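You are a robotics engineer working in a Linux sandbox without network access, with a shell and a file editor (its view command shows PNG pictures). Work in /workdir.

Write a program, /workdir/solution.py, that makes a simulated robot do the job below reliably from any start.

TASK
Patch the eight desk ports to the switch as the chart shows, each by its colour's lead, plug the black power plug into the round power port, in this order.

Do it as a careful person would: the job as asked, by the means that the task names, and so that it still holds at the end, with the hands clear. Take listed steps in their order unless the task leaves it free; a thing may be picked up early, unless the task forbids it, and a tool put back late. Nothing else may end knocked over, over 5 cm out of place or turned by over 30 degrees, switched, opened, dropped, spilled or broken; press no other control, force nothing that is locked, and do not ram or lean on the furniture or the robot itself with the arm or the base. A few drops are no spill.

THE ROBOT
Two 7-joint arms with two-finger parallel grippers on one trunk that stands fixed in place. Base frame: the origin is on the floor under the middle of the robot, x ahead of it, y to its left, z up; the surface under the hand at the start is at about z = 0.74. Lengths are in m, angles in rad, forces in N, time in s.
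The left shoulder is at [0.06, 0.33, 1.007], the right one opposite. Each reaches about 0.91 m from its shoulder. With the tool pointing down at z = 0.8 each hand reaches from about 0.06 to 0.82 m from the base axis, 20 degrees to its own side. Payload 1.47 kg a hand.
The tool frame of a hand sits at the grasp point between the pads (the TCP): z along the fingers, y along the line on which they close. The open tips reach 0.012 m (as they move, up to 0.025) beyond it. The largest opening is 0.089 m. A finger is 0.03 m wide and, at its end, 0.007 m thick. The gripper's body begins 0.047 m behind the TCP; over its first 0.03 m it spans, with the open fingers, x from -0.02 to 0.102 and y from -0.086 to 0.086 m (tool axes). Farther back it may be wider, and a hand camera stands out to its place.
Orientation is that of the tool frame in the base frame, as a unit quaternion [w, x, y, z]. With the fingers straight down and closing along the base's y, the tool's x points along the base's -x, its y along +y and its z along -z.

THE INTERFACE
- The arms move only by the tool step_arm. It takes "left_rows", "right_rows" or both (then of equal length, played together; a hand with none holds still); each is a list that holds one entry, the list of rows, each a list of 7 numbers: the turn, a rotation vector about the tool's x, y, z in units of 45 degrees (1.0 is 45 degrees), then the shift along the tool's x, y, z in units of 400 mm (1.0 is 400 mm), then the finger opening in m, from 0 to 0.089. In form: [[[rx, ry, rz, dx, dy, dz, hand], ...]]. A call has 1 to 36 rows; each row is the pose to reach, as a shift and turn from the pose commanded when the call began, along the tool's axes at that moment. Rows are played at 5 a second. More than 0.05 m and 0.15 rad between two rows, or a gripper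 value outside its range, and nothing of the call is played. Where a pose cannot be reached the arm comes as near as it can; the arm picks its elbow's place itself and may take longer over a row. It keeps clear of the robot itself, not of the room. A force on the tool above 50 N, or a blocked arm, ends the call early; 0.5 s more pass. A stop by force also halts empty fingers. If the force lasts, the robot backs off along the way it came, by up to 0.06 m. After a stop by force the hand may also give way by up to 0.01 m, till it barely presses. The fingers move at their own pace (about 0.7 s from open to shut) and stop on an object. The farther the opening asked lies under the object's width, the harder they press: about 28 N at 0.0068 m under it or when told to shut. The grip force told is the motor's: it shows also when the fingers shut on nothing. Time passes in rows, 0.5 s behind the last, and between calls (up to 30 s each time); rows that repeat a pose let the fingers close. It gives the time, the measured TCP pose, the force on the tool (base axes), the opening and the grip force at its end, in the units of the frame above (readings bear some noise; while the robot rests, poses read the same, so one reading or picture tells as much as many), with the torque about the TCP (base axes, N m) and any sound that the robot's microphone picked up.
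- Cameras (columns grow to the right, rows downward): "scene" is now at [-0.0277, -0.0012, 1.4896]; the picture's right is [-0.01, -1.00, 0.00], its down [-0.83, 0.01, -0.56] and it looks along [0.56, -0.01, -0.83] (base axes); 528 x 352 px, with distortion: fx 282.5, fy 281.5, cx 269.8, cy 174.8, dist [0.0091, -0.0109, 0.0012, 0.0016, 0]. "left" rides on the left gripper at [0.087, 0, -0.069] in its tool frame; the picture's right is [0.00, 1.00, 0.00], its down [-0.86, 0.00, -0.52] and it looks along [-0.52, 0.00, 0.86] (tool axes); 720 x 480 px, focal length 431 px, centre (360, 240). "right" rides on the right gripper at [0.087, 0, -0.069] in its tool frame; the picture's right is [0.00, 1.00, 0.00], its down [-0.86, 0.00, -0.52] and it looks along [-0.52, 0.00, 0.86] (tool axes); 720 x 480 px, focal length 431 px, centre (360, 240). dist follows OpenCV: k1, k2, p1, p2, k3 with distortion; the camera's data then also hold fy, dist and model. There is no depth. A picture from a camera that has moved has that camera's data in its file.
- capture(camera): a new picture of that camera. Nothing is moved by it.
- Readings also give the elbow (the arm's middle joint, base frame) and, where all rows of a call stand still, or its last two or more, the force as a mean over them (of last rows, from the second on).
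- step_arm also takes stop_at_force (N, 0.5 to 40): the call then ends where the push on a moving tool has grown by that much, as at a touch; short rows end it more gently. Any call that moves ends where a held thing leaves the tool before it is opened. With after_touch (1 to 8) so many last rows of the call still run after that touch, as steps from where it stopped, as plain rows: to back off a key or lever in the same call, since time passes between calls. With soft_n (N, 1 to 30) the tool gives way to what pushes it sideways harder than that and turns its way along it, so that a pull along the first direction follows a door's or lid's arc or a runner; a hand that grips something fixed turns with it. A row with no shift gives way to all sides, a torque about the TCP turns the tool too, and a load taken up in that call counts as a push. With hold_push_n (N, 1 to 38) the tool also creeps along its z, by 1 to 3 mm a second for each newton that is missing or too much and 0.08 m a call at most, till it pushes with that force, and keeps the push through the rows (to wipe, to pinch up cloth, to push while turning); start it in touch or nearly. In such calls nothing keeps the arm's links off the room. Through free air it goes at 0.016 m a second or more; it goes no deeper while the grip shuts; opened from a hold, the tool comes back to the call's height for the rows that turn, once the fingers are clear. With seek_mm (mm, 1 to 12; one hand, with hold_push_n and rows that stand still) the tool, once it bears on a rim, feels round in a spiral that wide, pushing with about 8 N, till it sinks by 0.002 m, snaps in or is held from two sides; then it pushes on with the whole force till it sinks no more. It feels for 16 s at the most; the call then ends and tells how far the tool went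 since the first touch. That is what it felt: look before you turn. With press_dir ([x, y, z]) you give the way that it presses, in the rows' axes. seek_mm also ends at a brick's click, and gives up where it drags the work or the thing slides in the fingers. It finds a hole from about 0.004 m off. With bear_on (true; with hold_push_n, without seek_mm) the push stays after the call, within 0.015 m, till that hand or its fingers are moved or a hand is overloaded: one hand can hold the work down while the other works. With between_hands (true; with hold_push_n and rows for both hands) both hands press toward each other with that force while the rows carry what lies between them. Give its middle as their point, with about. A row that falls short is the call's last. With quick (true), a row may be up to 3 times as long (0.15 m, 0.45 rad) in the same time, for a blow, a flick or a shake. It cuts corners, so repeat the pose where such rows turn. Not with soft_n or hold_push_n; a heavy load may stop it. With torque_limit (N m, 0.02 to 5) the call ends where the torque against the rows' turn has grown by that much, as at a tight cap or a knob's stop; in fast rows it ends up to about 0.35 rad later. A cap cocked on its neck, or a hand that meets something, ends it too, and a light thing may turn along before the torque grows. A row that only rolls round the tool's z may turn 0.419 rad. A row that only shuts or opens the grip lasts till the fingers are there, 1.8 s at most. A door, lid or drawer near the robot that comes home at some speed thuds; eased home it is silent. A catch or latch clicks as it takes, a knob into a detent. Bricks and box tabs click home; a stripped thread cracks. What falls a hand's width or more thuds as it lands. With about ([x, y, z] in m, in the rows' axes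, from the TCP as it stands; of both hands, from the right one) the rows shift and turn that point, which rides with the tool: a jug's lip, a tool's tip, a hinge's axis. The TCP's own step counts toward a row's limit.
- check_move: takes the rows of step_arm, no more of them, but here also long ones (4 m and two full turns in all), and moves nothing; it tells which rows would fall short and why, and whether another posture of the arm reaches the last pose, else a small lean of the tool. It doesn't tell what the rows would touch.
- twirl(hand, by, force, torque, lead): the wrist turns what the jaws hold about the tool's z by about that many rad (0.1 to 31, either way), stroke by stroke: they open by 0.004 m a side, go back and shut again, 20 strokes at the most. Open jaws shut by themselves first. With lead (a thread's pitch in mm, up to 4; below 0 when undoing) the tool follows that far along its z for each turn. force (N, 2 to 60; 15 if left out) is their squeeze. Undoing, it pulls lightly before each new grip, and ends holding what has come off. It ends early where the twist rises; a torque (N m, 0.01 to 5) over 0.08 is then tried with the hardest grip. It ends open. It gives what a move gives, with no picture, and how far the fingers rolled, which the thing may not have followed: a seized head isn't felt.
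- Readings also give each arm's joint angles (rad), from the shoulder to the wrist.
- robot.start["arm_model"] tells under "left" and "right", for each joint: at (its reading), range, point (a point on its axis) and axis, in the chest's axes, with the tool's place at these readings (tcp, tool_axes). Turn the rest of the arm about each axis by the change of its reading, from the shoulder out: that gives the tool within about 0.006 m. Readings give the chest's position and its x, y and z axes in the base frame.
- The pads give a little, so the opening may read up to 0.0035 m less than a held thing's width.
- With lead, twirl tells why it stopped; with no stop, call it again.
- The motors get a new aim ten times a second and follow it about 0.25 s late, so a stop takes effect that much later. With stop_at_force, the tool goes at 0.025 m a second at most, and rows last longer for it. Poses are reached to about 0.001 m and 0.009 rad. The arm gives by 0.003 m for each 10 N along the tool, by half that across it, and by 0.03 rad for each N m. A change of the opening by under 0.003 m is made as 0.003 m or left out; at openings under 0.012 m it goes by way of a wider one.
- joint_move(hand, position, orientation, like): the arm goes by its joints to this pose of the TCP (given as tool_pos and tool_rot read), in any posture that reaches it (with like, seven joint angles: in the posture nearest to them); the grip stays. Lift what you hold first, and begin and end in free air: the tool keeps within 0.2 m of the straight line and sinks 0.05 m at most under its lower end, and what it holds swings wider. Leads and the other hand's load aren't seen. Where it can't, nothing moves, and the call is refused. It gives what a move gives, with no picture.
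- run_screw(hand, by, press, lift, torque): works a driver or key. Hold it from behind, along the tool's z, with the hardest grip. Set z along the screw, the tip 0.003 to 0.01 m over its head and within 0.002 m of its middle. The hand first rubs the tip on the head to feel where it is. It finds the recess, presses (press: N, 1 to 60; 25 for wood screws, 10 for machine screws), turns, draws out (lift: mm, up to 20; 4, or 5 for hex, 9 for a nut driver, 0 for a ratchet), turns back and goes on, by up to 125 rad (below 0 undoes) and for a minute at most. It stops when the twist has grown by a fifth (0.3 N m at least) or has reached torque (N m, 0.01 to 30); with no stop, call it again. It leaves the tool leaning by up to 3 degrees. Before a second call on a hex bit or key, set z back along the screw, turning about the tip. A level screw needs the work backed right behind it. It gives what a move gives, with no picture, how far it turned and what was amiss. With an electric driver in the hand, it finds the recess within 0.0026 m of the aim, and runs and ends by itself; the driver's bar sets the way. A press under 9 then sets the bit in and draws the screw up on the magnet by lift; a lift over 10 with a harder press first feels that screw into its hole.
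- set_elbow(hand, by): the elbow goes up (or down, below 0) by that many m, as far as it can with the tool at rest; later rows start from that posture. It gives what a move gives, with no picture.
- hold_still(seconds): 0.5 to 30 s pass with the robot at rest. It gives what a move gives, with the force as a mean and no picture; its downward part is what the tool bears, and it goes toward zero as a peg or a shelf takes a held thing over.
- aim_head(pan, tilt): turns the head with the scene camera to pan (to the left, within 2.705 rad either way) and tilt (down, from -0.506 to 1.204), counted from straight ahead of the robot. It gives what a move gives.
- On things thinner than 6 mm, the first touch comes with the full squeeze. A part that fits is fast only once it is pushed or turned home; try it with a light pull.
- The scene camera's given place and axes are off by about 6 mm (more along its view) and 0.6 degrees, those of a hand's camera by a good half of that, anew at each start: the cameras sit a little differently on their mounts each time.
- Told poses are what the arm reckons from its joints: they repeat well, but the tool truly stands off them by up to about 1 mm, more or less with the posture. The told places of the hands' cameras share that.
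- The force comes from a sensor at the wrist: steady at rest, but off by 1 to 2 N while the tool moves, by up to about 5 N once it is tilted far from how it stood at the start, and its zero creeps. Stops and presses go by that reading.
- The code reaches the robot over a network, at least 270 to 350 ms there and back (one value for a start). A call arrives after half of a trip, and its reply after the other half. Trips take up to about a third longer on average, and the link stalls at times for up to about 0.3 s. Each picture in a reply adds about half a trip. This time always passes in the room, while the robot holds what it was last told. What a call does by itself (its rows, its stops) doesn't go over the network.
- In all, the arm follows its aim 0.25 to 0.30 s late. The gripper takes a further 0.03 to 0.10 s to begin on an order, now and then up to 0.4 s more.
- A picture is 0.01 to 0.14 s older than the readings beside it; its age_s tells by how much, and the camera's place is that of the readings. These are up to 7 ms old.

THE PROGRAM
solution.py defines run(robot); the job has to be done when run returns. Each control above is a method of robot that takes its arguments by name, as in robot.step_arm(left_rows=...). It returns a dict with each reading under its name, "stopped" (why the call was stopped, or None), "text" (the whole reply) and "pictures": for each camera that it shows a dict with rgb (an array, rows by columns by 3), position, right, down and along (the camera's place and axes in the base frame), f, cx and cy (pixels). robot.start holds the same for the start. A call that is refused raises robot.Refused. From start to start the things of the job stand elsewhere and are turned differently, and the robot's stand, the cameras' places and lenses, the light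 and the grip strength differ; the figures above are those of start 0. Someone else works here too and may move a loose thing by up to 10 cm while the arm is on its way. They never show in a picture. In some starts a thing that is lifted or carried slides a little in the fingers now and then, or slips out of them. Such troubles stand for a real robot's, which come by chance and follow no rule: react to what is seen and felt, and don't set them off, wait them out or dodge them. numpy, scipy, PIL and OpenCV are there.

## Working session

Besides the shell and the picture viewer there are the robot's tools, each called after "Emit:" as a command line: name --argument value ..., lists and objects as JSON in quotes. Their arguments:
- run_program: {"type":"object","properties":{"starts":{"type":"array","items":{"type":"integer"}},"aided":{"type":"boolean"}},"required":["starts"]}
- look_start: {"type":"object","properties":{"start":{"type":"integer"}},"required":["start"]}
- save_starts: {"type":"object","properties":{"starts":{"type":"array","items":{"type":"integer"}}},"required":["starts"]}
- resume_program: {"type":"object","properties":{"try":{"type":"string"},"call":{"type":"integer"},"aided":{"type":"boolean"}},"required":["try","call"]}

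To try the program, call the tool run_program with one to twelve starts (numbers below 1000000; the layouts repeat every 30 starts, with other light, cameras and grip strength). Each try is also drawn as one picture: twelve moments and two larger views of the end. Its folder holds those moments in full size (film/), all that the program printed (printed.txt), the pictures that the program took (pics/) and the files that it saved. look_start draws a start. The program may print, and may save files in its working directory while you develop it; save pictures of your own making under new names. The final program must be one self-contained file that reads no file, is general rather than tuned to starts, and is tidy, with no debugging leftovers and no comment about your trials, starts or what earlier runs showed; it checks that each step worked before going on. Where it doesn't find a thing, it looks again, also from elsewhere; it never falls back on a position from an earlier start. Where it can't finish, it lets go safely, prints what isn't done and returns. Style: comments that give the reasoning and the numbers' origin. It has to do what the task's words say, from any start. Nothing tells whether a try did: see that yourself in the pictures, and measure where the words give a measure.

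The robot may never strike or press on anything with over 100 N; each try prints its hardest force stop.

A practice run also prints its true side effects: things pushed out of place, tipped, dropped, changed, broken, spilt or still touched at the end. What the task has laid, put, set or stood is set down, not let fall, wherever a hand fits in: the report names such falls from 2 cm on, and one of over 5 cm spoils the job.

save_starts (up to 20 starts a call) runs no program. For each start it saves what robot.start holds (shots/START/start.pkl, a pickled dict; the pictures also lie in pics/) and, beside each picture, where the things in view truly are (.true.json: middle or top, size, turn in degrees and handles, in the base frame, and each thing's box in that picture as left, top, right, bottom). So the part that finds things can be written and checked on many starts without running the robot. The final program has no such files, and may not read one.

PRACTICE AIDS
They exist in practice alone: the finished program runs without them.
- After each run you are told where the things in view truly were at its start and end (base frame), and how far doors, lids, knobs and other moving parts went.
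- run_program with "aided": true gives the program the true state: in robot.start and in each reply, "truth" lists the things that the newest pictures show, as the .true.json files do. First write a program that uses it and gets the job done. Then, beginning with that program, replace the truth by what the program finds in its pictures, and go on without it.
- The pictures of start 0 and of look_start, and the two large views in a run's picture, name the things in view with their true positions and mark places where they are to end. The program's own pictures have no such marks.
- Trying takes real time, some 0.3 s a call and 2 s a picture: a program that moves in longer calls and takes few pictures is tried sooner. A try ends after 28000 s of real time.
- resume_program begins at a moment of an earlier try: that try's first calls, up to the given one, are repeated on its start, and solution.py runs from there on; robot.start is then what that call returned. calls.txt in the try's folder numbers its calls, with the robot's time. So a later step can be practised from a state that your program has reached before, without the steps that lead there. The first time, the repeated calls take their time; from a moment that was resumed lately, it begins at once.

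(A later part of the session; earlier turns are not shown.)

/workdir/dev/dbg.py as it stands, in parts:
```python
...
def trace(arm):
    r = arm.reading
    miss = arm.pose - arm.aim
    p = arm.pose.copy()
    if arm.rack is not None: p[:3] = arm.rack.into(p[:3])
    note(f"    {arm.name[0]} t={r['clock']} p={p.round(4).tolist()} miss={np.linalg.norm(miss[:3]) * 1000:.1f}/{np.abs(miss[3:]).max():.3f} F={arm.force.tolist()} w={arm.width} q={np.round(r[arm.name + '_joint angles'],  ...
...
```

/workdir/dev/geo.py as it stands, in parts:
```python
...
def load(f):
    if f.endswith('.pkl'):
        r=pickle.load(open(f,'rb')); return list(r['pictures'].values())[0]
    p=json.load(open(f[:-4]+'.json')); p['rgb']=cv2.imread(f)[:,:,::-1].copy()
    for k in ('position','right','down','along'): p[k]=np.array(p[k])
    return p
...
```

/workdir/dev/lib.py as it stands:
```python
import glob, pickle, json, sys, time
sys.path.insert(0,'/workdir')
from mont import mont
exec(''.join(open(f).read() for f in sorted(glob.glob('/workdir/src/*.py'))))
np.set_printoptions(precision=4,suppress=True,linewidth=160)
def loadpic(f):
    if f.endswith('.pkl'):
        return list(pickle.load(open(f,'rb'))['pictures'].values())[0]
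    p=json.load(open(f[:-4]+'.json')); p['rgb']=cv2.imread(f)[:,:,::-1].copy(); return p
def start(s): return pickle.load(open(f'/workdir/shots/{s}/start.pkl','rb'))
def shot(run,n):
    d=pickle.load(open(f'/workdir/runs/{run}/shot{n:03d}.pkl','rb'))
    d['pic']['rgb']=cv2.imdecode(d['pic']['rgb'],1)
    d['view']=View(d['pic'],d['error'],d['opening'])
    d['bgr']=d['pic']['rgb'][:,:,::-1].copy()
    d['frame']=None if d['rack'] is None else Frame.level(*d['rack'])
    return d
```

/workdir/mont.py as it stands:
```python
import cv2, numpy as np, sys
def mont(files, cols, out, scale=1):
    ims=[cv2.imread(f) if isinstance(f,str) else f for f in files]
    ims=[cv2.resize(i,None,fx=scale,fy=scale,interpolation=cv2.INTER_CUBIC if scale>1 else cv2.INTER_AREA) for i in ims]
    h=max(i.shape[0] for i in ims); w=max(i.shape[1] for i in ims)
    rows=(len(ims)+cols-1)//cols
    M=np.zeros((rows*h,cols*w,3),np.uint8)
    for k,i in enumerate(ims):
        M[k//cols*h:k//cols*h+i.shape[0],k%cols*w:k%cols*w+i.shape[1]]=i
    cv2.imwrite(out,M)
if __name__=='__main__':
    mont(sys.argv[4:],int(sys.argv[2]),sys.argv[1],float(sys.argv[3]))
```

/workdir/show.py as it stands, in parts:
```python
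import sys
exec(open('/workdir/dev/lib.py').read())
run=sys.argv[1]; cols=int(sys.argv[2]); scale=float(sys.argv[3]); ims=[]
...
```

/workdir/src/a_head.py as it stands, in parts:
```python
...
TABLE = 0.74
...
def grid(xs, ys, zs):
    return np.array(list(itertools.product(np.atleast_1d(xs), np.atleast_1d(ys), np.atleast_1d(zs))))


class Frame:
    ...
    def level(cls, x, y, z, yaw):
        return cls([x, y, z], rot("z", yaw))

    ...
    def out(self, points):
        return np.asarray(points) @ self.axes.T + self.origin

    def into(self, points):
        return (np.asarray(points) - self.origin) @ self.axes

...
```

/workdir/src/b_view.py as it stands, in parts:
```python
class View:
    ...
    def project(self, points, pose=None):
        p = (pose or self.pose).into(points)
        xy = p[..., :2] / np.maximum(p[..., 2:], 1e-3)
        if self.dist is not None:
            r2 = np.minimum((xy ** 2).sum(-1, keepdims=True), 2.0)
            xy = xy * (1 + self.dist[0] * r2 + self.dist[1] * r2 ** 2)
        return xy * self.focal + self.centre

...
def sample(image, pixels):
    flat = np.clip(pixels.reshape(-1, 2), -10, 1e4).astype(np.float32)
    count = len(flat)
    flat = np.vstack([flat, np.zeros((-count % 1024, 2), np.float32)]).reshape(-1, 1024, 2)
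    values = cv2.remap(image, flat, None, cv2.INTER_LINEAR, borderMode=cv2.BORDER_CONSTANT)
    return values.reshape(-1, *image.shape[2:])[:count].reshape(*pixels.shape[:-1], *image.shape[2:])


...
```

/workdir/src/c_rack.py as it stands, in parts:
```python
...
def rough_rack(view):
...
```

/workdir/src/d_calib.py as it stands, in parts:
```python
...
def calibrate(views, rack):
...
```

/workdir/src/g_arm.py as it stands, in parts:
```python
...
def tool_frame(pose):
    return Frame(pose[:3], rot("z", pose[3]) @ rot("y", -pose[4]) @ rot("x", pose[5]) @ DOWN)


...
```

View /workdir/v/a.png

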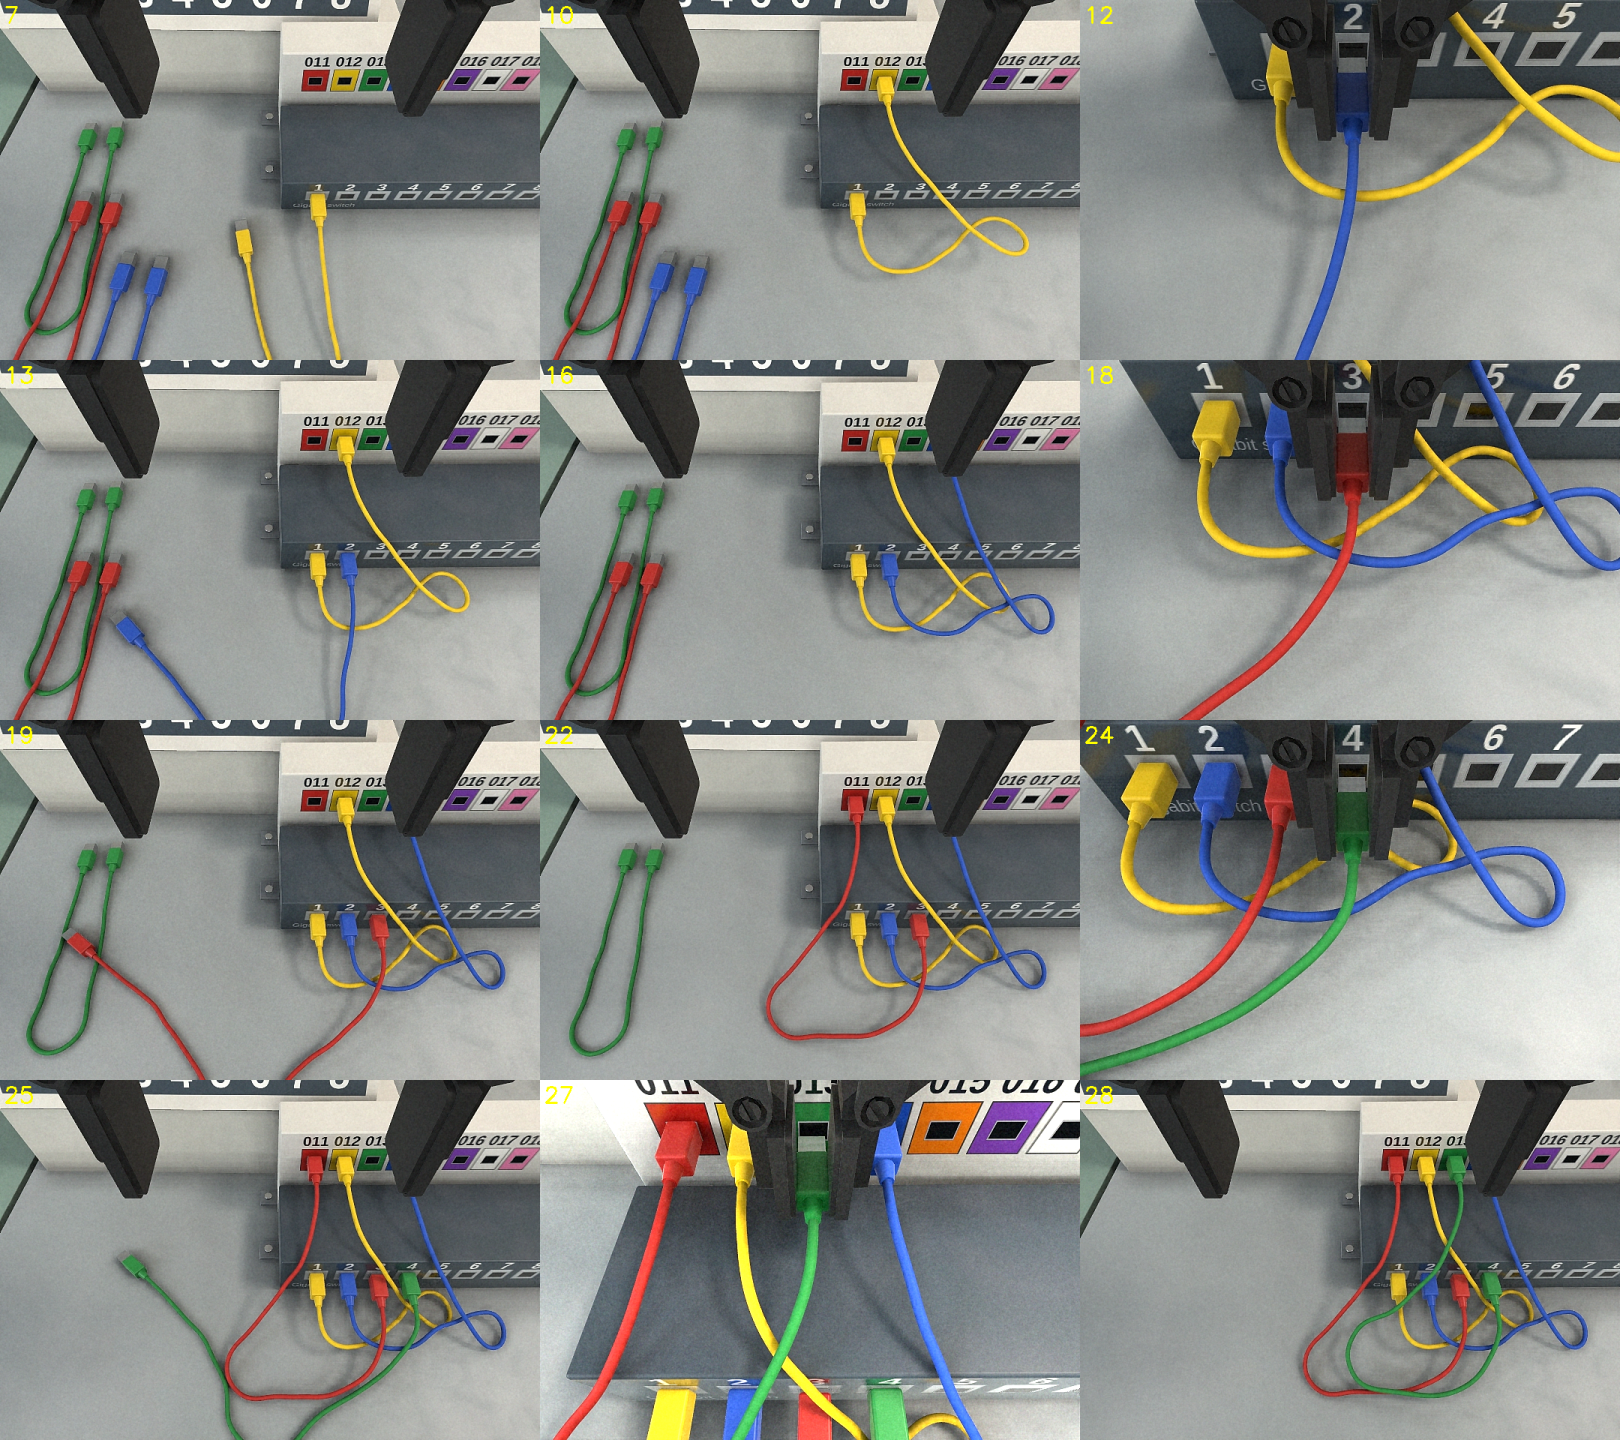

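```bash
cd /workdir && cat > tr.sh <<'E'
#!/bin/bash
# tr.sh run from to : compact trace
sed -n "/$2/,/$3/p" runs/$1/trace.txt | sed -E 's/ q=\[[^]]*\]//; s/, /,/g; s/np.float64//g; s/^ +//' | cut -c1-${4:-150}
E
chmod +x tr.sh; ./tr.sh 012_start120 "== blue S" "== red S"; ./tr.sh 012_start120 "== red P" "== blue P" | tail -32;  ./tr.sh 012_start60 "== red S" "== red P"; ./tr.sh 012_start90 "== green P" "== red S" | tail -22
```

```text
== blue S
l t=89.0 p=[-0.0152,0.1048,0.1795,-0.0,-0.034,0.0] miss=1.0/0.002 F=[-0.1,0.1,-0.9] w=0.0185  
l t=90.7 p=[-0.0595,0.1506,0.2392,0.0,0.002,-0.006] miss=1.1/0.006 F=[-0.2,-0.2,-0.1] w=0.0889  
shot 7
[([-0.068,0.291,0.006],-7.0,90),([-0.073,0.259,0.006],-7.0,90)]
grasp [ 0.46805218  0.32485309  0.768      -0.12217305  0.          0.        ] ((0.33218098262685786),(-0.10956034279483672)) True
l t=93.2 p=[-0.0792,0.2611,0.13,-0.1221,-0.0036,-0.0062] miss=1.2/0.006 F=[-0.4,-0.1,-0.3] w=0.0889  
shot 8
l t=95.2 p=[-0.0798,0.2597,0.0421,-0.1241,0.0002,-0.004] miss=1.3/0.004 F=[-0.2,-0.3,0.4] w=0.028  
l t=97.2 p=[-0.0792,0.2596,0.0297,-0.1221,0.0021,-0.0019] miss=1.5/0.002 F=[-0.7,0.2,0.4] w=0.028  stopped in row 4 (left hand): the force on the tool
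l t=98.4 p=[-0.0791,0.2595,0.03,-0.1221,0.0042,-0.0037] miss=0.3/0.002 F=[-0.4,0.1,0.7] w=0.0136  
l t=102.5 p=[-0.0364,0.0754,0.0533,0.006,-0.004,0.0] miss=0.9/0.004 F=[-0.4,0.1,-0.1] w=0.0136  
shot 9
l t=104.0 p=[-0.0353,0.0755,0.0533,0.006,-0.004,0.0] miss=0.9/0.004 F=[-0.1,0.3,0.0] w=0.0136  
l t=105.8 p=[-0.0266,0.0753,0.0541,-0.0018,-0.032,0.01] miss=13.6/0.032 F=[-28.0,6.0,12.6] w=0.0136  
push 0 0 0.0034 
l t=106.9 p=[-0.0341,0.0762,0.0543,0.006,-0.002,0.0] miss=1.5/0.002 F=[-0.1,0.5,-0.1] w=0.0136  
l t=107.9 p=[-0.0353,0.077,0.0537,0.006,-0.004,0.0] miss=0.4/0.004 F=[-0.2,-0.3,-0.1] w=0.0136  
l t=109.8 p=[-0.0258,0.0754,0.0537,-0.0019,-0.03,0.006] miss=12.9/0.030 F=[-26.2,3.6,12.0] w=0.0136  
push 0.002 0 0.0042 
l t=111.2 p=[-0.0139,0.075,0.0521,0.0,-0.018,0.004] miss=12.2/0.018 F=[-23.1,1.2,5.4] w=0.0136  
l t=112.4 p=[-0.035,0.0779,0.0536,0.006,-0.004,0.0] miss=1.0/0.004 F=[-0.6,-0.5,0.4] w=0.0136  
l t=113.5 p=[-0.0349,0.0734,0.0534,0.006,-0.004,0.0] miss=0.7/0.004 F=[-0.1,0.0,-0.2] w=0.0136  
l t=115.3 p=[-0.016,0.0745,0.0523,0.006,-0.012,0.004] miss=3.8/0.012 F=[-6.0,2.8,-0.6] w=0.0136  
push -0.002 0 0.014 
l t=117.0 p=[-0.014,0.0744,0.0522,0.004,-0.012,0.006] miss=12.2/0.012 F=[-2.3,1.3,-0.7] w=0.0136  stopped in row 3 (left hand): the force on the tool 
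l t=118.2 p=[-0.0343,0.0723,0.0552,0.006,0.01,-0.006] miss=1.6/0.010 F=[-0.1,-0.5,0.5] w=0.0136  
l t=119.2 p=[-0.0345,0.0742,0.0584,0.006,0.008,-0.006] miss=1.7/0.008 F=[-0.5,-0.2,0.1] w=0.0136  
l t=121.1 p=[-0.0204,0.0735,0.0569,-0.0,-0.008,-0.002] miss=7.6/0.008 F=[-15.8,2.8,4.1] w=0.0136  
push 0 0.003 0.0096 
l t=122.5 p=[-0.0176,0.0735,0.0537,-0.0039,-0.026,0.0039] miss=16.0/0.026 F=[-29.2,4.9,4.6] w=0.0136  
l t=123.6 p=[-0.0338,0.0744,0.0584,0.006,0.012,-0.006] miss=1.9/0.012 F=[0.1,-0.2,-0.3] w=0.0136  
l t=124.6 p=[-0.0343,0.074,0.0525,0.006,0.01,-0.006] miss=1.9/0.010 F=[-0.3,0.4,-0.2] w=0.0136  
l t=126.5 p=[-0.0182,0.0726,0.0515,-0.0,-0.002,-0.004] miss=5.8/0.007 F=[-11.9,1.5,3.3] w=0.0136  
push 0 -0.003 0.0118 
l t=128.0 p=[-0.0166,0.0722,0.0488,-0.006,-0.02,-0.0001] miss=15.1/0.020 F=[-27.2,2.9,5.0] w=0.0136  
l t=129.0 p=[-0.034,0.0739,0.0523,0.008,0.012,-0.006] miss=2.0/0.012 F=[0.2,0.1,0.4] w=0.0136  
l t=130.1 p=[-0.0336,0.0728,0.0527,0.0041,0.02,-0.014] miss=1.2/0.008 F=[-0.5,0.2,-0.2] w=0.0136  
l t=131.4 p=[-0.0336,0.0729,0.0527,0.0041,0.02,-0.014] miss=1.1/0.008 F=[-0.3,0.1,-0.1] w=0.0185  
l t=132.8 p=[-0.0341,0.0727,0.0737,0.0041,0.02,-0.014] miss=1.8/0.008 F=[-0.3,-0.1,0.4] w=0.0185  
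== red S
l t=219.7 p=[-0.0575,0.1993,0.0375,1.0517,-0.0008,-0.0134] miss=0.9/0.003 F=[0.7,-1.0,2.7] w=0.0136  
l t=224.6 p=[0.0678,0.1051,0.1068,0.004,-0.002,0.0] miss=1.2/0.003 F=[-0.2,-0.4,-0.1] w=0.0136  
shot 21
l t=226.1 p=[0.0687,0.1052,0.1068,0.006,-0.002,0.0] miss=1.3/0.002 F=[-0.3,-0.5,0.2] w=0.0136  
l t=227.9 p=[0.0909,0.1049,0.1071,0.006,-0.002,0.0] miss=1.1/0.002 F=[-0.6,-0.5,0.3] w=0.0  stopped in row 5 (left hand): the held thing left the tool
push 0 0 0.0159 
l t=229.6 p=[0.091,0.105,0.107,0.002,-0.006,0.002] miss=12.0/0.006 F=[-3.9,0.5,1.1] w=0.0  stopped in row 4 (left hand): the force on the tool changed
l t=230.7 p=[0.0704,0.1049,0.1067,0.01,0.004,0.004] miss=0.5/0.004 F=[-0.4,-0.4,0.3] w=0.0  
l t=231.7 p=[0.0714,0.107,0.1074,0.01,0.004,0.002] miss=1.5/0.004 F=[-0.4,-0.8,0.2] w=0.0  
l t=233.7 p=[0.0912,0.1075,0.1065,0.01,-0.0,-0.002] miss=1.1/0.003 F=[-6.3,0.7,1.6] w=0.0  
push 0.002 0 0.0162 
l t=235.3 p=[0.0912,0.1076,0.1066,0.006,-0.004,-0.002] miss=11.8/0.004 F=[-4.7,1.4,2.3] w=0.0  stopped in row 3 (left hand): the force on the tool cha
l t=236.3 p=[0.0703,0.1063,0.1075,0.014,0.008,-0.0021] miss=0.9/0.008 F=[-0.3,-0.4,0.5] w=0.0  
l t=237.4 p=[0.0704,0.1022,0.1065,0.016,0.008,-0.0001] miss=1.0/0.009 F=[-0.4,-0.2,0.3] w=0.0  
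l t=239.2 p=[0.091,0.1021,0.1078,0.014,0.004,-0.0] miss=1.6/0.007 F=[-5.6,0.7,2.0] w=0.0  
push -0.002 0 0.016 
l t=240.9 p=[0.0913,0.1015,0.1072,0.008,-0.002,0.004] miss=11.8/0.004 F=[-2.7,-0.3,-0.2] w=0.0  stopped in row 3 (left hand): the force on the tool ch
l t=241.9 p=[0.0706,0.1034,0.1074,0.01,0.018,-0.0041] miss=0.8/0.018 F=[-0.1,-0.1,0.6] w=0.0  
l t=243.0 p=[0.0703,0.1057,0.1102,0.01,0.016,-0.0041] miss=0.8/0.016 F=[-0.2,-0.2,-0.1] w=0.0  
l t=244.8 p=[0.0909,0.1055,0.1103,0.008,0.008,-0.002] miss=1.2/0.008 F=[-5.5,0.7,2.6] w=0.0  
push 0 0.003 0.0159 
l t=246.5 p=[0.0911,0.1054,0.1104,0.004,-0.002,0.004] miss=11.9/0.004 F=[-4.1,0.8,1.0] w=0.0  stopped in row 3 (left hand): the force on the tool chan
l t=247.5 p=[0.071,0.1054,0.1102,0.016,0.014,-0.0061] miss=1.1/0.014 F=[-0.3,-0.1,-0.1] w=0.0  
l t=248.6 p=[0.0709,0.1051,0.1032,0.016,0.01,-0.0061] miss=1.2/0.010 F=[-0.6,-0.1,0.6] w=0.0  
l t=250.4 p=[0.0907,0.1058,0.1043,0.016,0.01,-0.0061] miss=1.6/0.010 F=[-7.7,2.5,3.4] w=0.0  
push 0 -0.003 0.0157 
l t=252.0 p=[0.0907,0.1057,0.1041,0.014,0.01,-0.0061] miss=12.3/0.010 F=[-4.7,0.7,2.4] w=0.0  stopped in row 3 (left hand): the force on the tool chan
l t=253.1 p=[0.0711,0.1049,0.1034,0.008,0.004,0.002] miss=1.2/0.004 F=[-0.8,-0.2,0.1] w=0.0  
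l t=254.1 p=[0.072,0.1042,0.1034,0.008,0.002,-0.0] miss=1.1/0.002 F=[-0.5,-0.3,0.1] w=0.0  
l t=255.6 p=[0.072,0.1041,0.1033,0.006,0.006,-0.0] miss=1.2/0.002 F=[-0.7,-0.4,0.4] w=0.0189  
l t=257.0 p=[0.072,0.1046,0.1234,0.006,0.006,-0.0] miss=0.9/0.002 F=[-0.4,-0.2,0.2] w=0.0189  
== blue P
== red S
l t=77.2 p=[0.0903,0.0433,0.1805,-0.0038,-0.034,0.0139] miss=0.6/0.000 F=[0.1,-0.2,0.3] w=0.0183  
l t=79.5 p=[-0.0601,0.1496,0.2403,0.002,-0.004,0.002] miss=0.5/0.004 F=[0.2,0.0,0.1] w=0.0888  
shot 10
[([-0.07,0.145,0.012],-75.0,86),([0.001,0.282,0.006],10.0,90)]
grasp [ 0.47718827  0.21776148  0.768      -1.30899694  0.          0.        ] ((0.3561124800146054),(-1.0461841420153668)) False
l t=83.1 p=[-0.0702,0.1516,0.1872,-1.1433,0.0038,-0.0023] miss=57.1/0.166 F=[0.1,0.0,0.2] w=0.0888  
shot 11
l t=85.2 p=[-0.071,0.1523,0.176,-1.1388,0.0005,-0.0044] miss=132.9/0.170 F=[0.0,-0.1,0.3] w=0.0276  
l t=86.9 p=[-0.0718,0.1534,0.1628,-1.1317,-0.0103,-0.0136] miss=134.7/0.177 F=[0.0,-0.1,0.2] w=0.0276  
l t=88.6 p=[-0.0718,0.1534,0.1629,-1.1317,-0.0103,-0.0136] miss=134.8/0.177 F=[0.1,-0.1,0.2] w=0.0  
l t=90.1 p=[-0.0718,0.1534,0.1629,-1.1317,-0.0103,-0.0136] miss=134.8/0.177 F=[0.0,-0.2,0.3] w=0.028  
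== red P
push 0 0 0.0018 
l t=76.4 p=[0.0691,0.0449,0.1052,0.004,0.006,0.004] miss=2.0/0.006 F=[0.4,-0.3,0.0] w=0.0135  
l t=77.5 p=[0.0695,0.0471,0.1063,0.006,0.004,0.002] miss=0.8/0.004 F=[-0.1,-0.1,-0.2] w=0.0135  
l t=79.4 p=[0.0768,0.0456,0.1038,-0.0018,-0.038,0.012] miss=15.6/0.038 F=[-31.6,6.5,8.4] w=0.0135  
push 0.002 0 0.0018 
l t=80.6 p=[0.0691,0.0478,0.106,0.006,0.006,0.002] miss=1.5/0.006 F=[0.2,0.0,0.0] w=0.0135  
l t=81.7 p=[0.0698,0.0436,0.106,0.006,0.006,0.002] miss=1.2/0.006 F=[0.4,0.0,-0.2] w=0.0135  
l t=83.6 p=[0.0769,0.0414,0.1036,-0.0018,-0.038,0.012] miss=15.5/0.038 F=[-31.5,6.3,8.1] w=0.0135  
push -0.002 0 0.0019 
l t=84.8 p=[0.0693,0.0436,0.106,0.006,0.002,0.002] miss=1.3/0.004 F=[0.4,0.1,0.3] w=0.0135  
l t=85.9 p=[0.0689,0.0447,0.1092,0.004,0.002,0.002] miss=1.4/0.002 F=[0.5,-0.3,-0.3] w=0.0135  
l t=87.8 p=[0.0776,0.0425,0.1068,-0.0038,-0.04,0.0119] miss=15.0/0.040 F=[-30.6,6.5,8.1] w=0.0135  
push 0 0.003 0.0026 
l t=88.9 p=[0.0688,0.045,0.1084,0.002,0.002,0.002] miss=2.0/0.002 F=[0.2,0.0,0.9] w=0.0135  
l t=90.0 p=[0.0695,0.0454,0.103,0.004,0.0,0.002] miss=1.2/0.002 F=[-0.1,-0.1,0.2] w=0.0135  
l t=91.8 p=[0.0779,0.0427,0.1011,-0.0018,-0.038,0.012] miss=14.6/0.038 F=[-30.6,6.1,8.5] w=0.0135  
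push 0 -0.003 0.0029 
l t=92.8 p=[0.0693,0.0456,0.1027,0.004,0.002,0.004] miss=1.6/0.004 F=[-0.1,-0.4,-0.3] w=0.0135  
l t=93.8 p=[0.0684,0.0459,0.1013,0.004,0.0,0.002] miss=1.7/0.002 F=[0.1,-0.5,0.2] w=0.0135  
l t=95.1 p=[0.0685,0.0459,0.1017,0.004,0.002,0.01] miss=1.3/0.006 F=[-0.1,-0.1,0.0] w=0.0185  
l t=96.6 p=[0.0689,0.0462,0.1223,0.004,0.002,0.01] miss=0.8/0.006 F=[0.5,-0.3,-0.1] w=0.0185  
== red S
```

```bash
cd /workdir && python3 - <<'E'
exec(open('dev/lib.py').read())
ims=[]
for run,ns in (('012_start120',[6,8,9,10,13,16,19,20,21]),('012_start90',[7,8,9]),('012_start60',[6,7,10])):
  for n in ns:
    im=shot(run,n)['bgr'][::-1,::-1].copy()
    im=np.clip(im*min(2.0,150/np.median(im)),0,255).astype(np.uint8)
    cv2.putText(im,run[-3:]+' %d'%n,(5,30),0,1,(0,255,255),2); ims.append(im)
mont(ims,3,'v/a.png',0.7)
E
```

```text
(no output)
```

View /workdir/v/a.png

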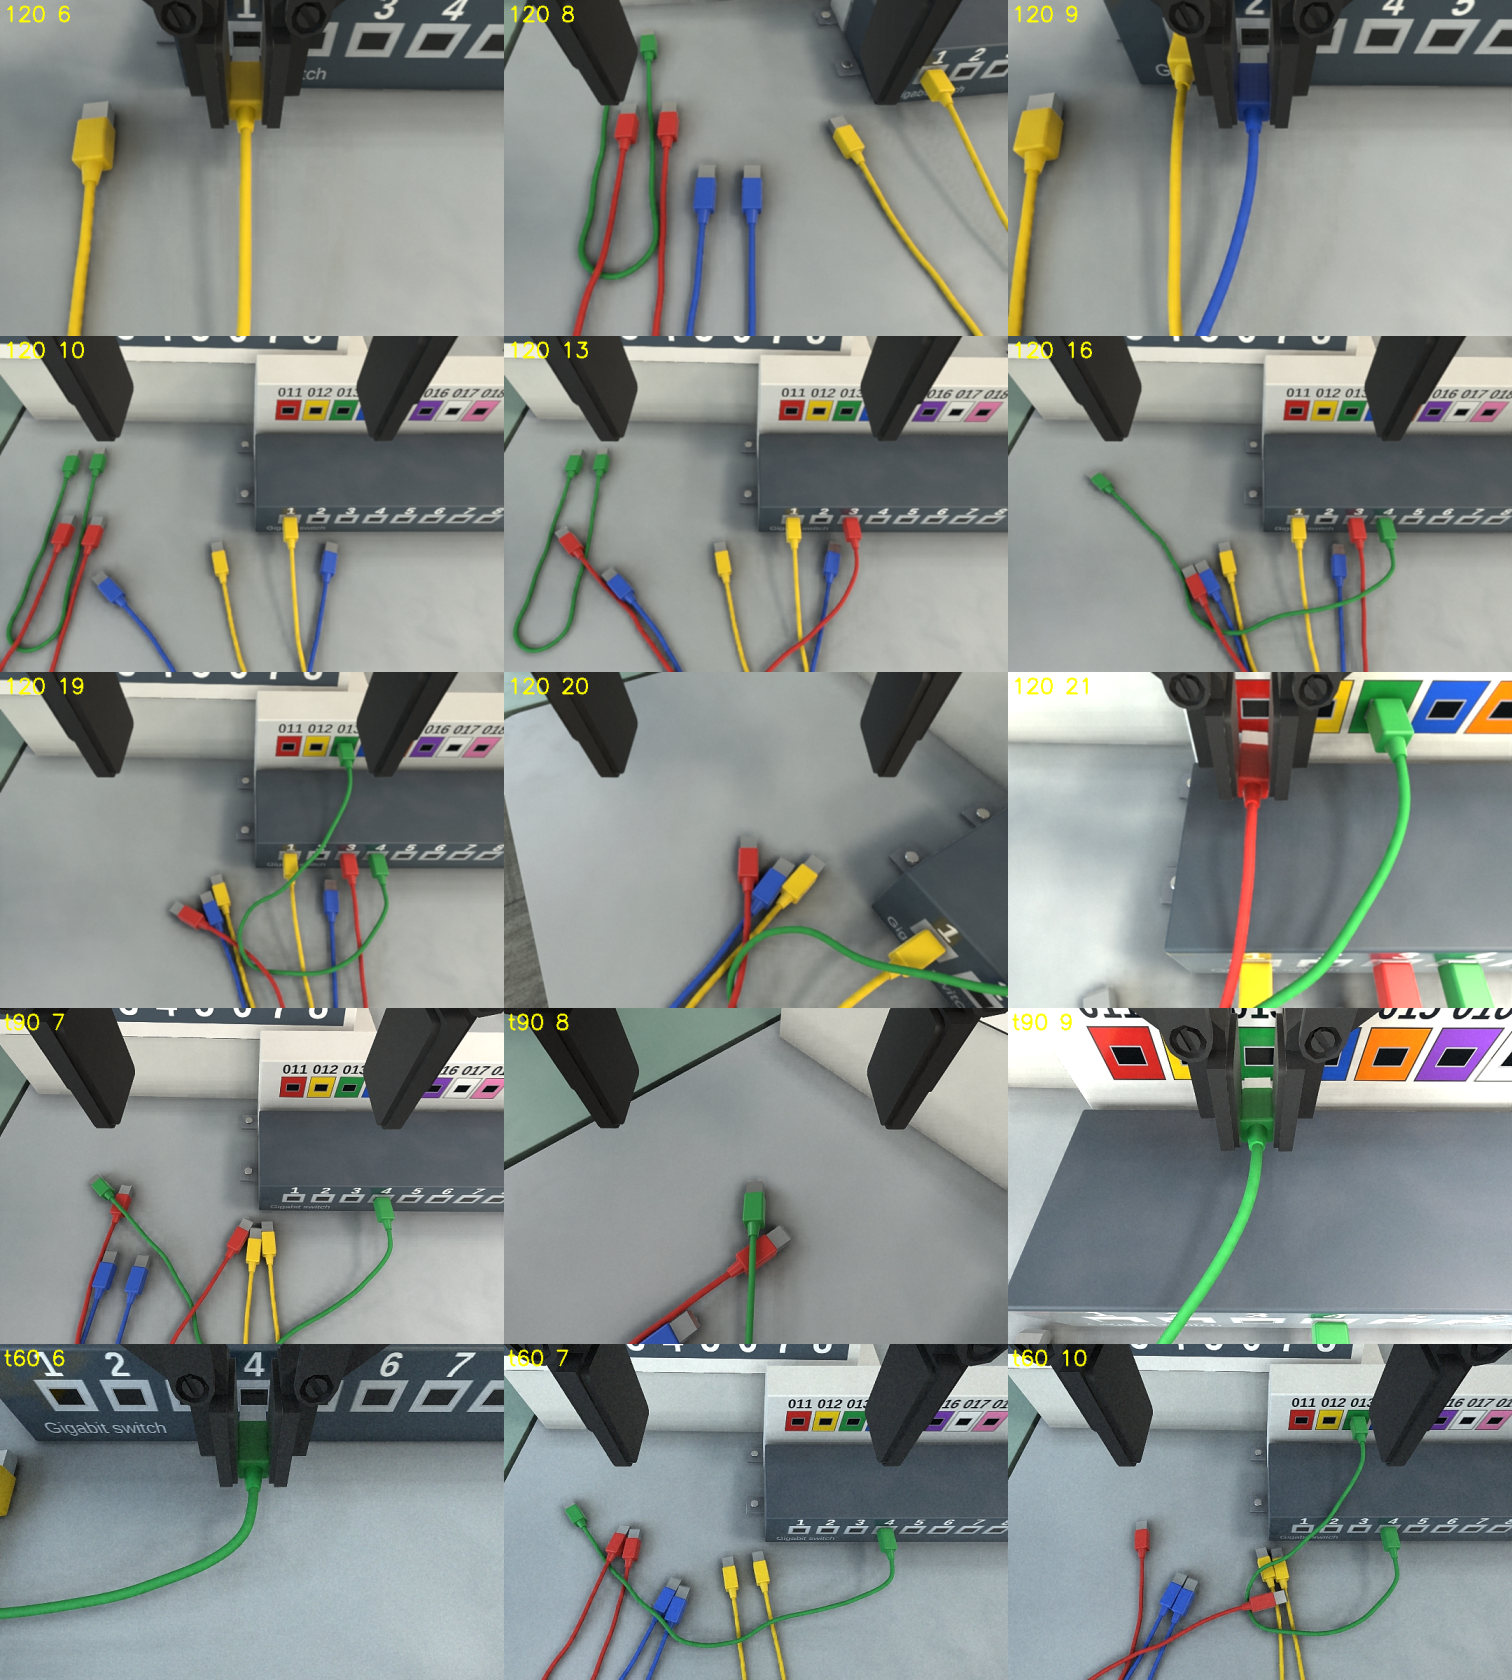

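```bash
cd /workdir && for s in 30 60 90 120; do echo $s; grep -B2 "snap" runs/012_start$s/trace.txt | grep " l t" | grep -v "F=\[-\?[0-2]\.[0-9], " | sed -E 's/ q=\[[^]]*\]//; s/, /,/g' | cut -c1-140; done; python3 - <<'E'
exec(open('dev/lib.py').read())
ims=[]
for run,ns in (('012_start30',[6,9,12,18,24,27]),('012_start120',[6,9,12,15,18,21]),('012_start90',[6,9]),('012_start60',[6,9])):
  for n in ns:
    d=shot(run,n); v=d['view']
    tool=tool_frame(d['pose'])
    # side-on model points: plug frame x fwd
    im=cv2.resize(np.clip(d['bgr']*1.6,0,255).astype(np.uint8),None,fx=3,fy=3,interpolation=cv2.INTER_CUBIC)
    for x,y,z in [(-13,7,6),(-13,-7,6),(11,7,6),(11,-7,6),(-13,7,-6),(-13,-7,-6),(23,6,4),(23,-6,4)]:
        p=v.project(tool.out([-(x+7)/1000,y/1000,0.022-z/1000]))
        cv2.circle(im,tuple(np.round((p+0.5)*3).astype(int)),3,(255,255,0),-1)
    im=im[240*3:480*3,305*3:415*3][::-1,::-1].copy()
    cv2.putText(im,run[-3:]+' %d'%n,(5,30),0,1,(0,255,255),2); ims.append(im)
mont(ims,8,'v/a.png',0.7)
E
```

```text
30
    l t=44.4 p=[-0.0193,0.1044,0.055,-0.004,-0.012,0.002] miss=6.4/0.012 F=[-15.5,2.8,8.8] w=0.0136  
    l t=45.9 p=[-0.015,0.1042,0.0545,-0.0059,-0.03,0.0059] miss=13.0/0.030 F=[-27.4,4.4,12.4] w=0.0136 snap 
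    l t=68.4 p=[0.0876,0.0744,0.1077,-0.002,-0.01,0.004] miss=4.5/0.010 F=[-10.7,2.6,4.0] w=0.0136 snap 
    l t=91.8 p=[-0.0204,0.0743,0.0554,0.0,-0.008,0.006] miss=7.6/0.008 F=[-16.1,4.2,9.3] w=0.0136  
    l t=93.2 p=[-0.015,0.0742,0.055,-0.0039,-0.026,0.0079] miss=13.1/0.026 F=[-29.1,6.5,13.9] w=0.0136 snap 
    l t=118.0 p=[0.0848,0.0142,0.1081,0.0001,-0.018,0.006] miss=7.3/0.018 F=[-17.8,5.4,6.0] w=0.0136  
    l t=119.5 p=[0.0903,0.0142,0.1072,-0.0038,-0.036,0.0099] miss=12.7/0.036 F=[-31.0,8.7,9.2] w=0.0136 snap 
    l t=143.3 p=[-0.0185,0.0444,0.0551,0.0,-0.01,0.0] miss=5.6/0.010 F=[-11.0,2.7,4.9] w=0.0136  
    l t=144.9 p=[-0.0168,0.0443,0.055,-0.0079,-0.018,0.0079] miss=14.8/0.018 F=[-31.4,8.5,13.4] w=0.0136 snap 
    l t=169.5 p=[0.0861,0.1041,0.1084,0.002,-0.01,0.004] miss=6.1/0.010 F=[-17.0,3.1,6.5] w=0.0136  
    l t=171.1 p=[0.0907,0.1041,0.1075,0.0001,-0.028,0.008] miss=12.3/0.028 F=[-32.1,6.6,11.1] w=0.0136 snap 
    l t=196.0 p=[-0.0208,0.0143,0.0555,0.0,-0.01,0.006] miss=8.0/0.010 F=[-16.4,4.7,8.6] w=0.0136  
    l t=197.4 p=[-0.016,0.014,0.0557,0.0021,-0.026,0.008] miss=14.1/0.026 F=[-30.4,7.7,13.7] w=0.0136 snap 
    l t=223.8 p=[0.0848,0.0441,0.108,0.0021,-0.014,0.008] miss=7.3/0.014 F=[-15.7,4.1,5.5] w=0.0136  
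    l t=225.2 p=[0.0902,0.044,0.1076,-0.0018,-0.034,0.012] miss=12.8/0.034 F=[-31.8,8.5,9.5] w=0.0136 snap 
60
    l t=44.0 p=[-0.0178,0.014,0.0548,-0.002,-0.008,0.004] miss=5.0/0.008 F=[-9.7,2.0,5.5] w=0.0136  
    l t=45.5 p=[-0.0149,0.0137,0.0547,-0.0038,-0.026,0.0119] miss=13.0/0.026 F=[-26.6,7.7,12.8] w=0.0136 snap 
    l t=70.4 p=[0.0853,0.0438,0.1072,-0.002,-0.012,0.006] miss=6.8/0.012 F=[-15.5,2.9,4.5] w=0.0136  
    l t=71.9 p=[0.0902,0.0438,0.1069,-0.0038,-0.034,0.0139] miss=12.8/0.034 F=[-31.7,8.7,9.7] w=0.0136 snap 
90
    l t=50.4 p=[-0.0178,0.0144,0.0548,0.002,-0.006,0.006] miss=4.9/0.006 F=[-10.3,4.0,6.8] w=0.0135 snap 
    l t=206.5 p=[0.0872,0.0143,0.108,0.002,-0.004,0.0] miss=5.0/0.004 F=[-11.9,1.2,3.2] w=0.0135 snap 
120
    l t=82.4 p=[-0.0182,0.1047,0.0544,0.006,-0.012,-0.004] miss=5.2/0.012 F=[-13.6,0.6,7.8] w=0.0136  
    l t=83.8 p=[-0.0148,0.1044,0.0544,0.002,-0.034,0.0] miss=12.8/0.034 F=[-29.3,3.2,15.7] w=0.0136 snap 
    l t=151.5 p=[-0.018,0.0447,0.056,0.006,-0.004,0.004] miss=5.4/0.004 F=[-13.1,5.3,6.2] w=0.0136  
    l t=152.9 p=[-0.0139,0.0447,0.056,0.002,-0.01,0.006] miss=12.1/0.010 F=[-28.3,9.5,12.7] w=0.0136 snap 
    l t=177.0 p=[-0.0166,0.0144,0.0551,0.008,0.002,-0.0] miss=3.8/0.002 F=[-9.9,3.3,2.8] w=0.0136 snap 
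    l t=201.2 p=[0.0851,0.0439,0.1091,0.006,-0.002,-0.002] miss=7.3/0.002 F=[-17.1,4.8,4.2] w=0.0136  
    l t=202.6 p=[0.0897,0.0438,0.1082,0.0021,-0.022,0.006] miss=13.4/0.022 F=[-31.2,8.8,8.0] w=0.0136 snap 
```

View /workdir/v/a.png

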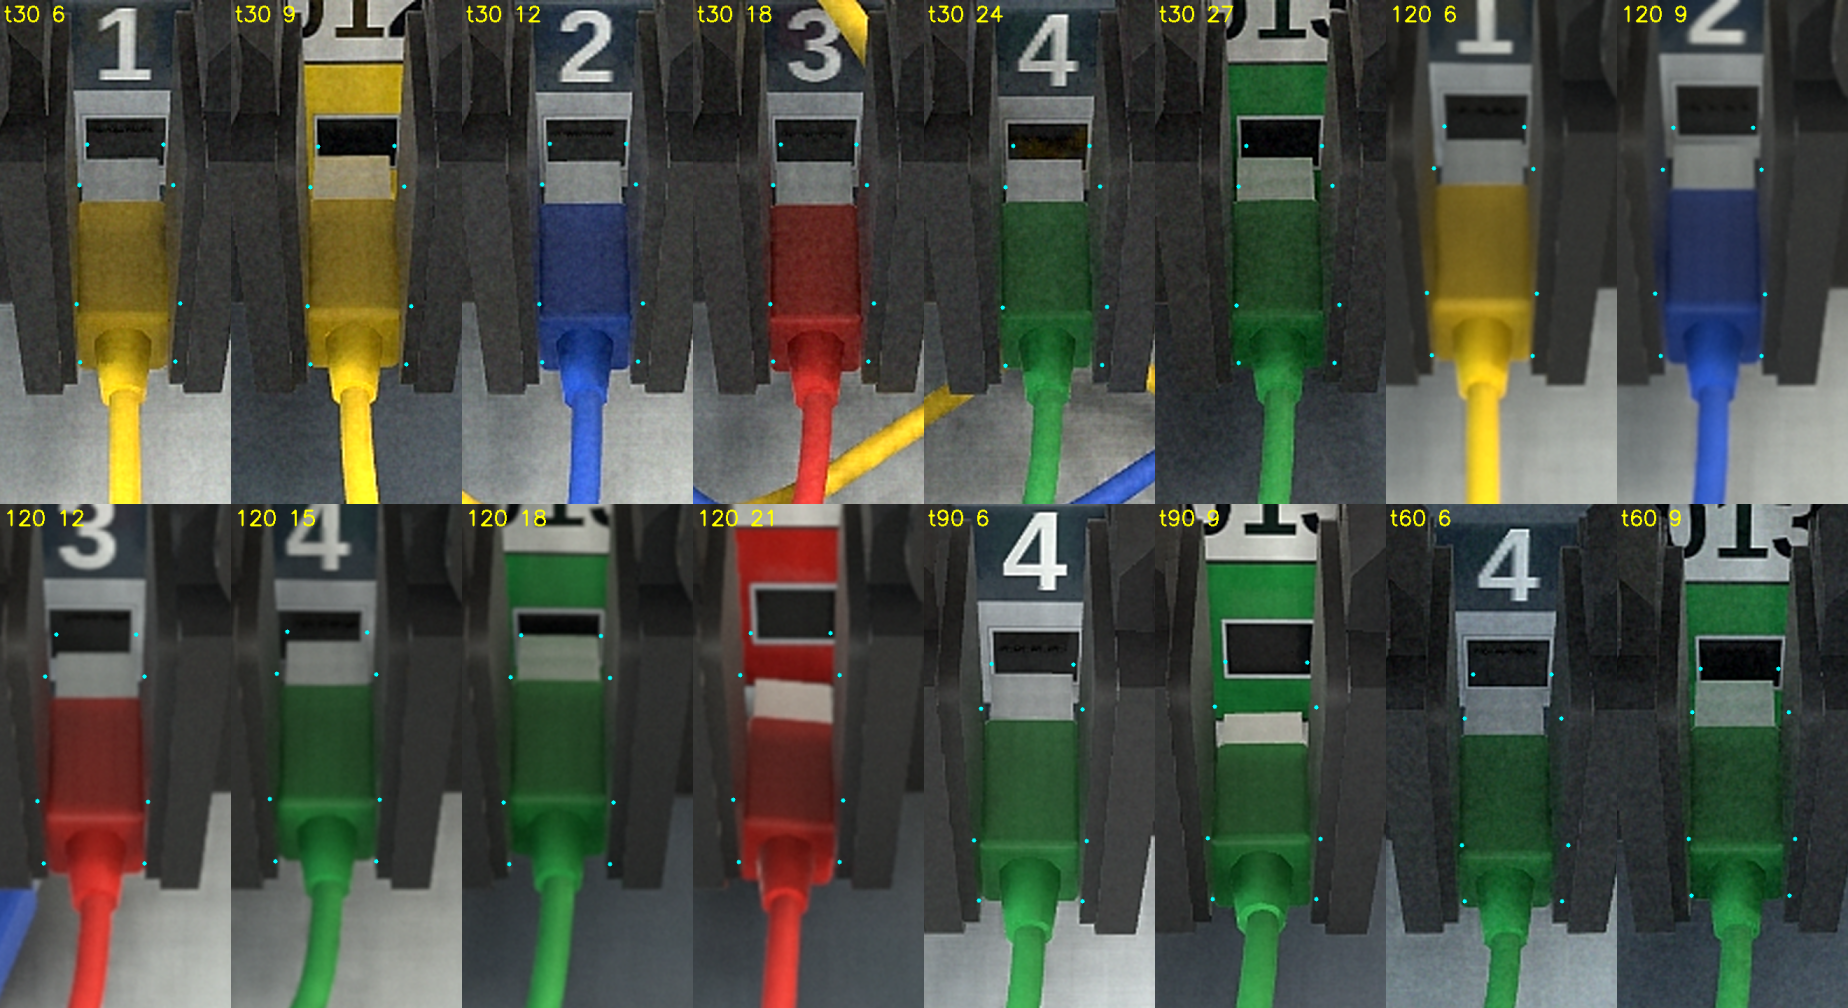

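```bash
cd /workdir && cat >> dev/lib.py <<'E'
def startshots(starts=range(30)):
    for s in starts:
        st=start(s); rack=rough_rack(View(st['pictures']['scene']))[1]
        rack=Frame.level(round(rack.origin[0]/0.05+0.15)*0.05,round((rack.origin[1]-0.015)/0.05)*0.05+0.015,TABLE,0)
        for h in ('left','right'):
            t=json.load(open(f'/workdir/shots/{s}/pics/000_{h}.true.json'))['things']
            yield dict(name=f's{s}{h[0]}',view=View(st['pictures'][h],opening=0.089),truth=t,frame=rack,pic=st['pictures'][h],opening=0.089,error=np.zeros(6))
E
cat > dev/t5.py <<'E'
exec(open('dev/lib.py').read())
import os
S=list(startshots())
pickle.dump([{k:(np.r_[d[k].origin,0] if k=='frame' else d[k]) for k in d if k!='view'} for d in S],open('dev/starts.pkl','wb'))
out={}
for d in S:
    v=d['view']; rack=d['frame']
    P=rack.out(grid(np.arange(-0.18,0.25,0.01),np.arange(-0.5,0.45,0.01),0)); L=rack.into(P)
    P=P[~((L[:,0]>-0.02)&(np.abs(L[:,1])<0.2))]
    px=v.project(P); ok=sample(v.free,px)>0.99
    if ok.sum()<50: continue
    tab=np.median(sample(v.rgb,px[ok]),0)
    for t in d['truth']:
        if t['name'].endswith(' plug') and 'box' in t:
            c=np.array(t['centre'])+[0,0,0.006]; p=v.project(c)
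            if sample(v.free,p[None])[0]<0.99: continue
            x,y=np.round(p).astype(int); pat=v.rgb[max(0,y-12):y+13,max(0,x-12):x+13].reshape(-1,3)/tab
            key=np.ptp(pat,axis=1) if t['name'][:5] not in('white','power','black') else pat.sum(1)*(1 if t['name'][0]=='w' else -1)
            out.setdefault(t['name'],[]).append(np.r_[np.median(pat[np.argsort(-key)[:120]],0),tab])
for k,a in out.items():
    a=np.array(a); hsv=cv2.cvtColor(a[None,:,:3].astype(np.float32),cv2.COLOR_RGB2HSV)[0]
    hsv[:,0]=(hsv[:,0]+60)%360-60
    print(k,len(a),'rgb',np.median(a[:,:3],0),'H',np.percentile(hsv[:,0],[0,5,50,95,100]).round(0),'S',np.percentile(hsv[:,1],[0,5,50,100]).round(2),'V',np.percentile(hsv[:,2],[0,5,50,100]).round(2))
T=np.vstack([np.array(a)[:,3:] for a in out.values()]); print(T.min(0),np.median(T,0),T.max(0))
E
python3 dev/t5.py
```

```text
red plug 54 rgb [1.2114 0.3517 0.3246] H [1. 1. 2. 3. 3.] S [0.7  0.71 0.73 0.76] V [0.96 1.04 1.21 1.45]
yellow plug 69 rgb [1.4973 1.2219 0.2678] H [45. 46. 46. 48. 49.] S [0.78 0.79 0.82 0.85] V [1.2  1.3  1.5  1.66]
blue plug 54 rgb [0.3366 0.5468 1.1491] H [224. 224. 224. 225. 226.] S [0.68 0.68 0.71 0.75] V [0.59 1.04 1.15 1.3 ]
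orange plug 69 rgb [1.5068 0.7986 0.2854] H [23. 24. 25. 26. 26.] S [0.71 0.77 0.81 0.84] V [1.39 1.41 1.51 1.67]
green plug 41 rgb [0.3494 0.867  0.4472] H [129. 130. 131. 132. 133.] S [0.55 0.57 0.6  0.63] V [0.77 0.81 0.87 0.94]
purple plug 1 rgb [0.9051 0.5595 1.1517] H [275. 275. 275. 275. 275.] S [0.51 0.51 0.51 0.51] V [1.15 1.15 1.15 1.15]
[73.1309 79.6875 82.7471] [116.6406 122.2539 123.291 ] [151.9746 163.7617 169.3789]
```

```bash
cd /workdir && sed -i 's/^RACK_LEFT, RACK_RIGHT = .*/RACK_LEFT, RACK_RIGHT = 0.140, -0.170/' src/a_head.py && cat > dev/t6.py <<'E'
exec(open('dev/lib.py').read())
S=pickle.load(open('dev/starts.pkl','rb'))
allp=[]
for d in S[::2]:
    s=int(d['name'][1:-1]); r=d['frame']
    t=json.load(open(f'shots/{s}/pics/000_scene.true.json'))['things']
    P=np.array([x['centre'] for x in t if x['name'].endswith(' plug')])-r[:3]; allp.append(P)
    pw=r[:2]+[0.157,-0.25]
    print(s,r[:2],len(t),'power dist R %.3f L %.3f'%(np.hypot(*(pw-[0.06,-0.33])),np.hypot(*(pw-[0.06,0.33]))),end=' | ' if s%2==0 else '\n')
P=np.vstack(allp); print(P.min(0),P.max(0))
ims=[]
for s in (47,34,20,26):
    d=pickle.load(open(f'runs/010_start{s}/data.pkl','rb'))
    rack,e=calibrate([View(d[f'rc{k}'][0],opening=0.089) for k in range(3)],Frame.level(*d['rack']))
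    v=View(d['ro2'][0],e)
    xs=np.arange(0.42,0.0,-0.001); ys=np.arange(-0.12,-0.50,-0.001)
    im=sample(v.rgb,v.project(rack.out(np.stack(np.broadcast_arrays(xs[:,None],ys[None],0.003),-1))))
    ims.append(np.clip(im[:,:,::-1]*1.3,0,255).astype(np.uint8))
mont(ims,4,'v/a.png',1.2)
E
python3 dev/t6.py
```

```text
0 [0.55  0.065] 16 power dist R 0.663 L 0.827 | 1 [ 0.6   -0.035] 16 power dist R 0.698 L 0.930
2 [0.55  0.065] 16 power dist R 0.663 L 0.827 | 3 [0.55  0.165] 16 power dist R 0.692 L 0.769
4 [ 0.5   -0.185] 16 power dist R 0.606 L 0.970 | 5 [0.55  0.115] 16 power dist R 0.676 L 0.797
6 [0.55  0.115] 16 power dist R 0.676 L 0.797 | 7 [0.6   0.115] 16 power dist R 0.724 L 0.838
8 [0.5   0.015] 16 power dist R 0.605 L 0.822 | 9 [0.6   0.215] 16 power dist R 0.757 L 0.787
10 [0.6   0.065] 16 power dist R 0.712 L 0.867 | 11 [0.6   0.015] 16 power dist R 0.703 L 0.897
12 [ 0.55  -0.035] 16 power dist R 0.649 L 0.893 | 13 [0.45  0.065] 16 power dist R 0.566 L 0.751
14 [0.45  0.165] 16 power dist R 0.599 L 0.687 | 15 [0.55  0.215] 16 power dist R 0.711 L 0.743
16 [0.45  0.065] 16 power dist R 0.566 L 0.751 | 17 [0.6   0.215] 16 power dist R 0.757 L 0.787
18 [0.45  0.065] 16 power dist R 0.566 L 0.751 | 19 [0.55  0.115] 16 power dist R 0.676 L 0.797
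20 [0.55  0.115] 16 power dist R 0.676 L 0.797 | 21 [0.55  0.065] 16 power dist R 0.663 L 0.827
22 [0.55  0.165] 16 power dist R 0.692 L 0.769 | 23 [0.6   0.115] 16 power dist R 0.724 L 0.838
24 [0.5   0.115] 16 power dist R 0.628 L 0.757 | 25 [0.6   0.115] 16 power dist R 0.724 L 0.838
26 [0.4   0.015] 16 power dist R 0.506 L 0.752 | 27 [0.5   0.015] 16 power dist R 0.605 L 0.822
28 [0.6   0.065] 16 power dist R 0.712 L 0.867 | 29 [0.6   0.115] 16 power dist R 0.724 L 0.838
[-0.084 -0.435  0.006] [0.197 0.492 0.007]
```

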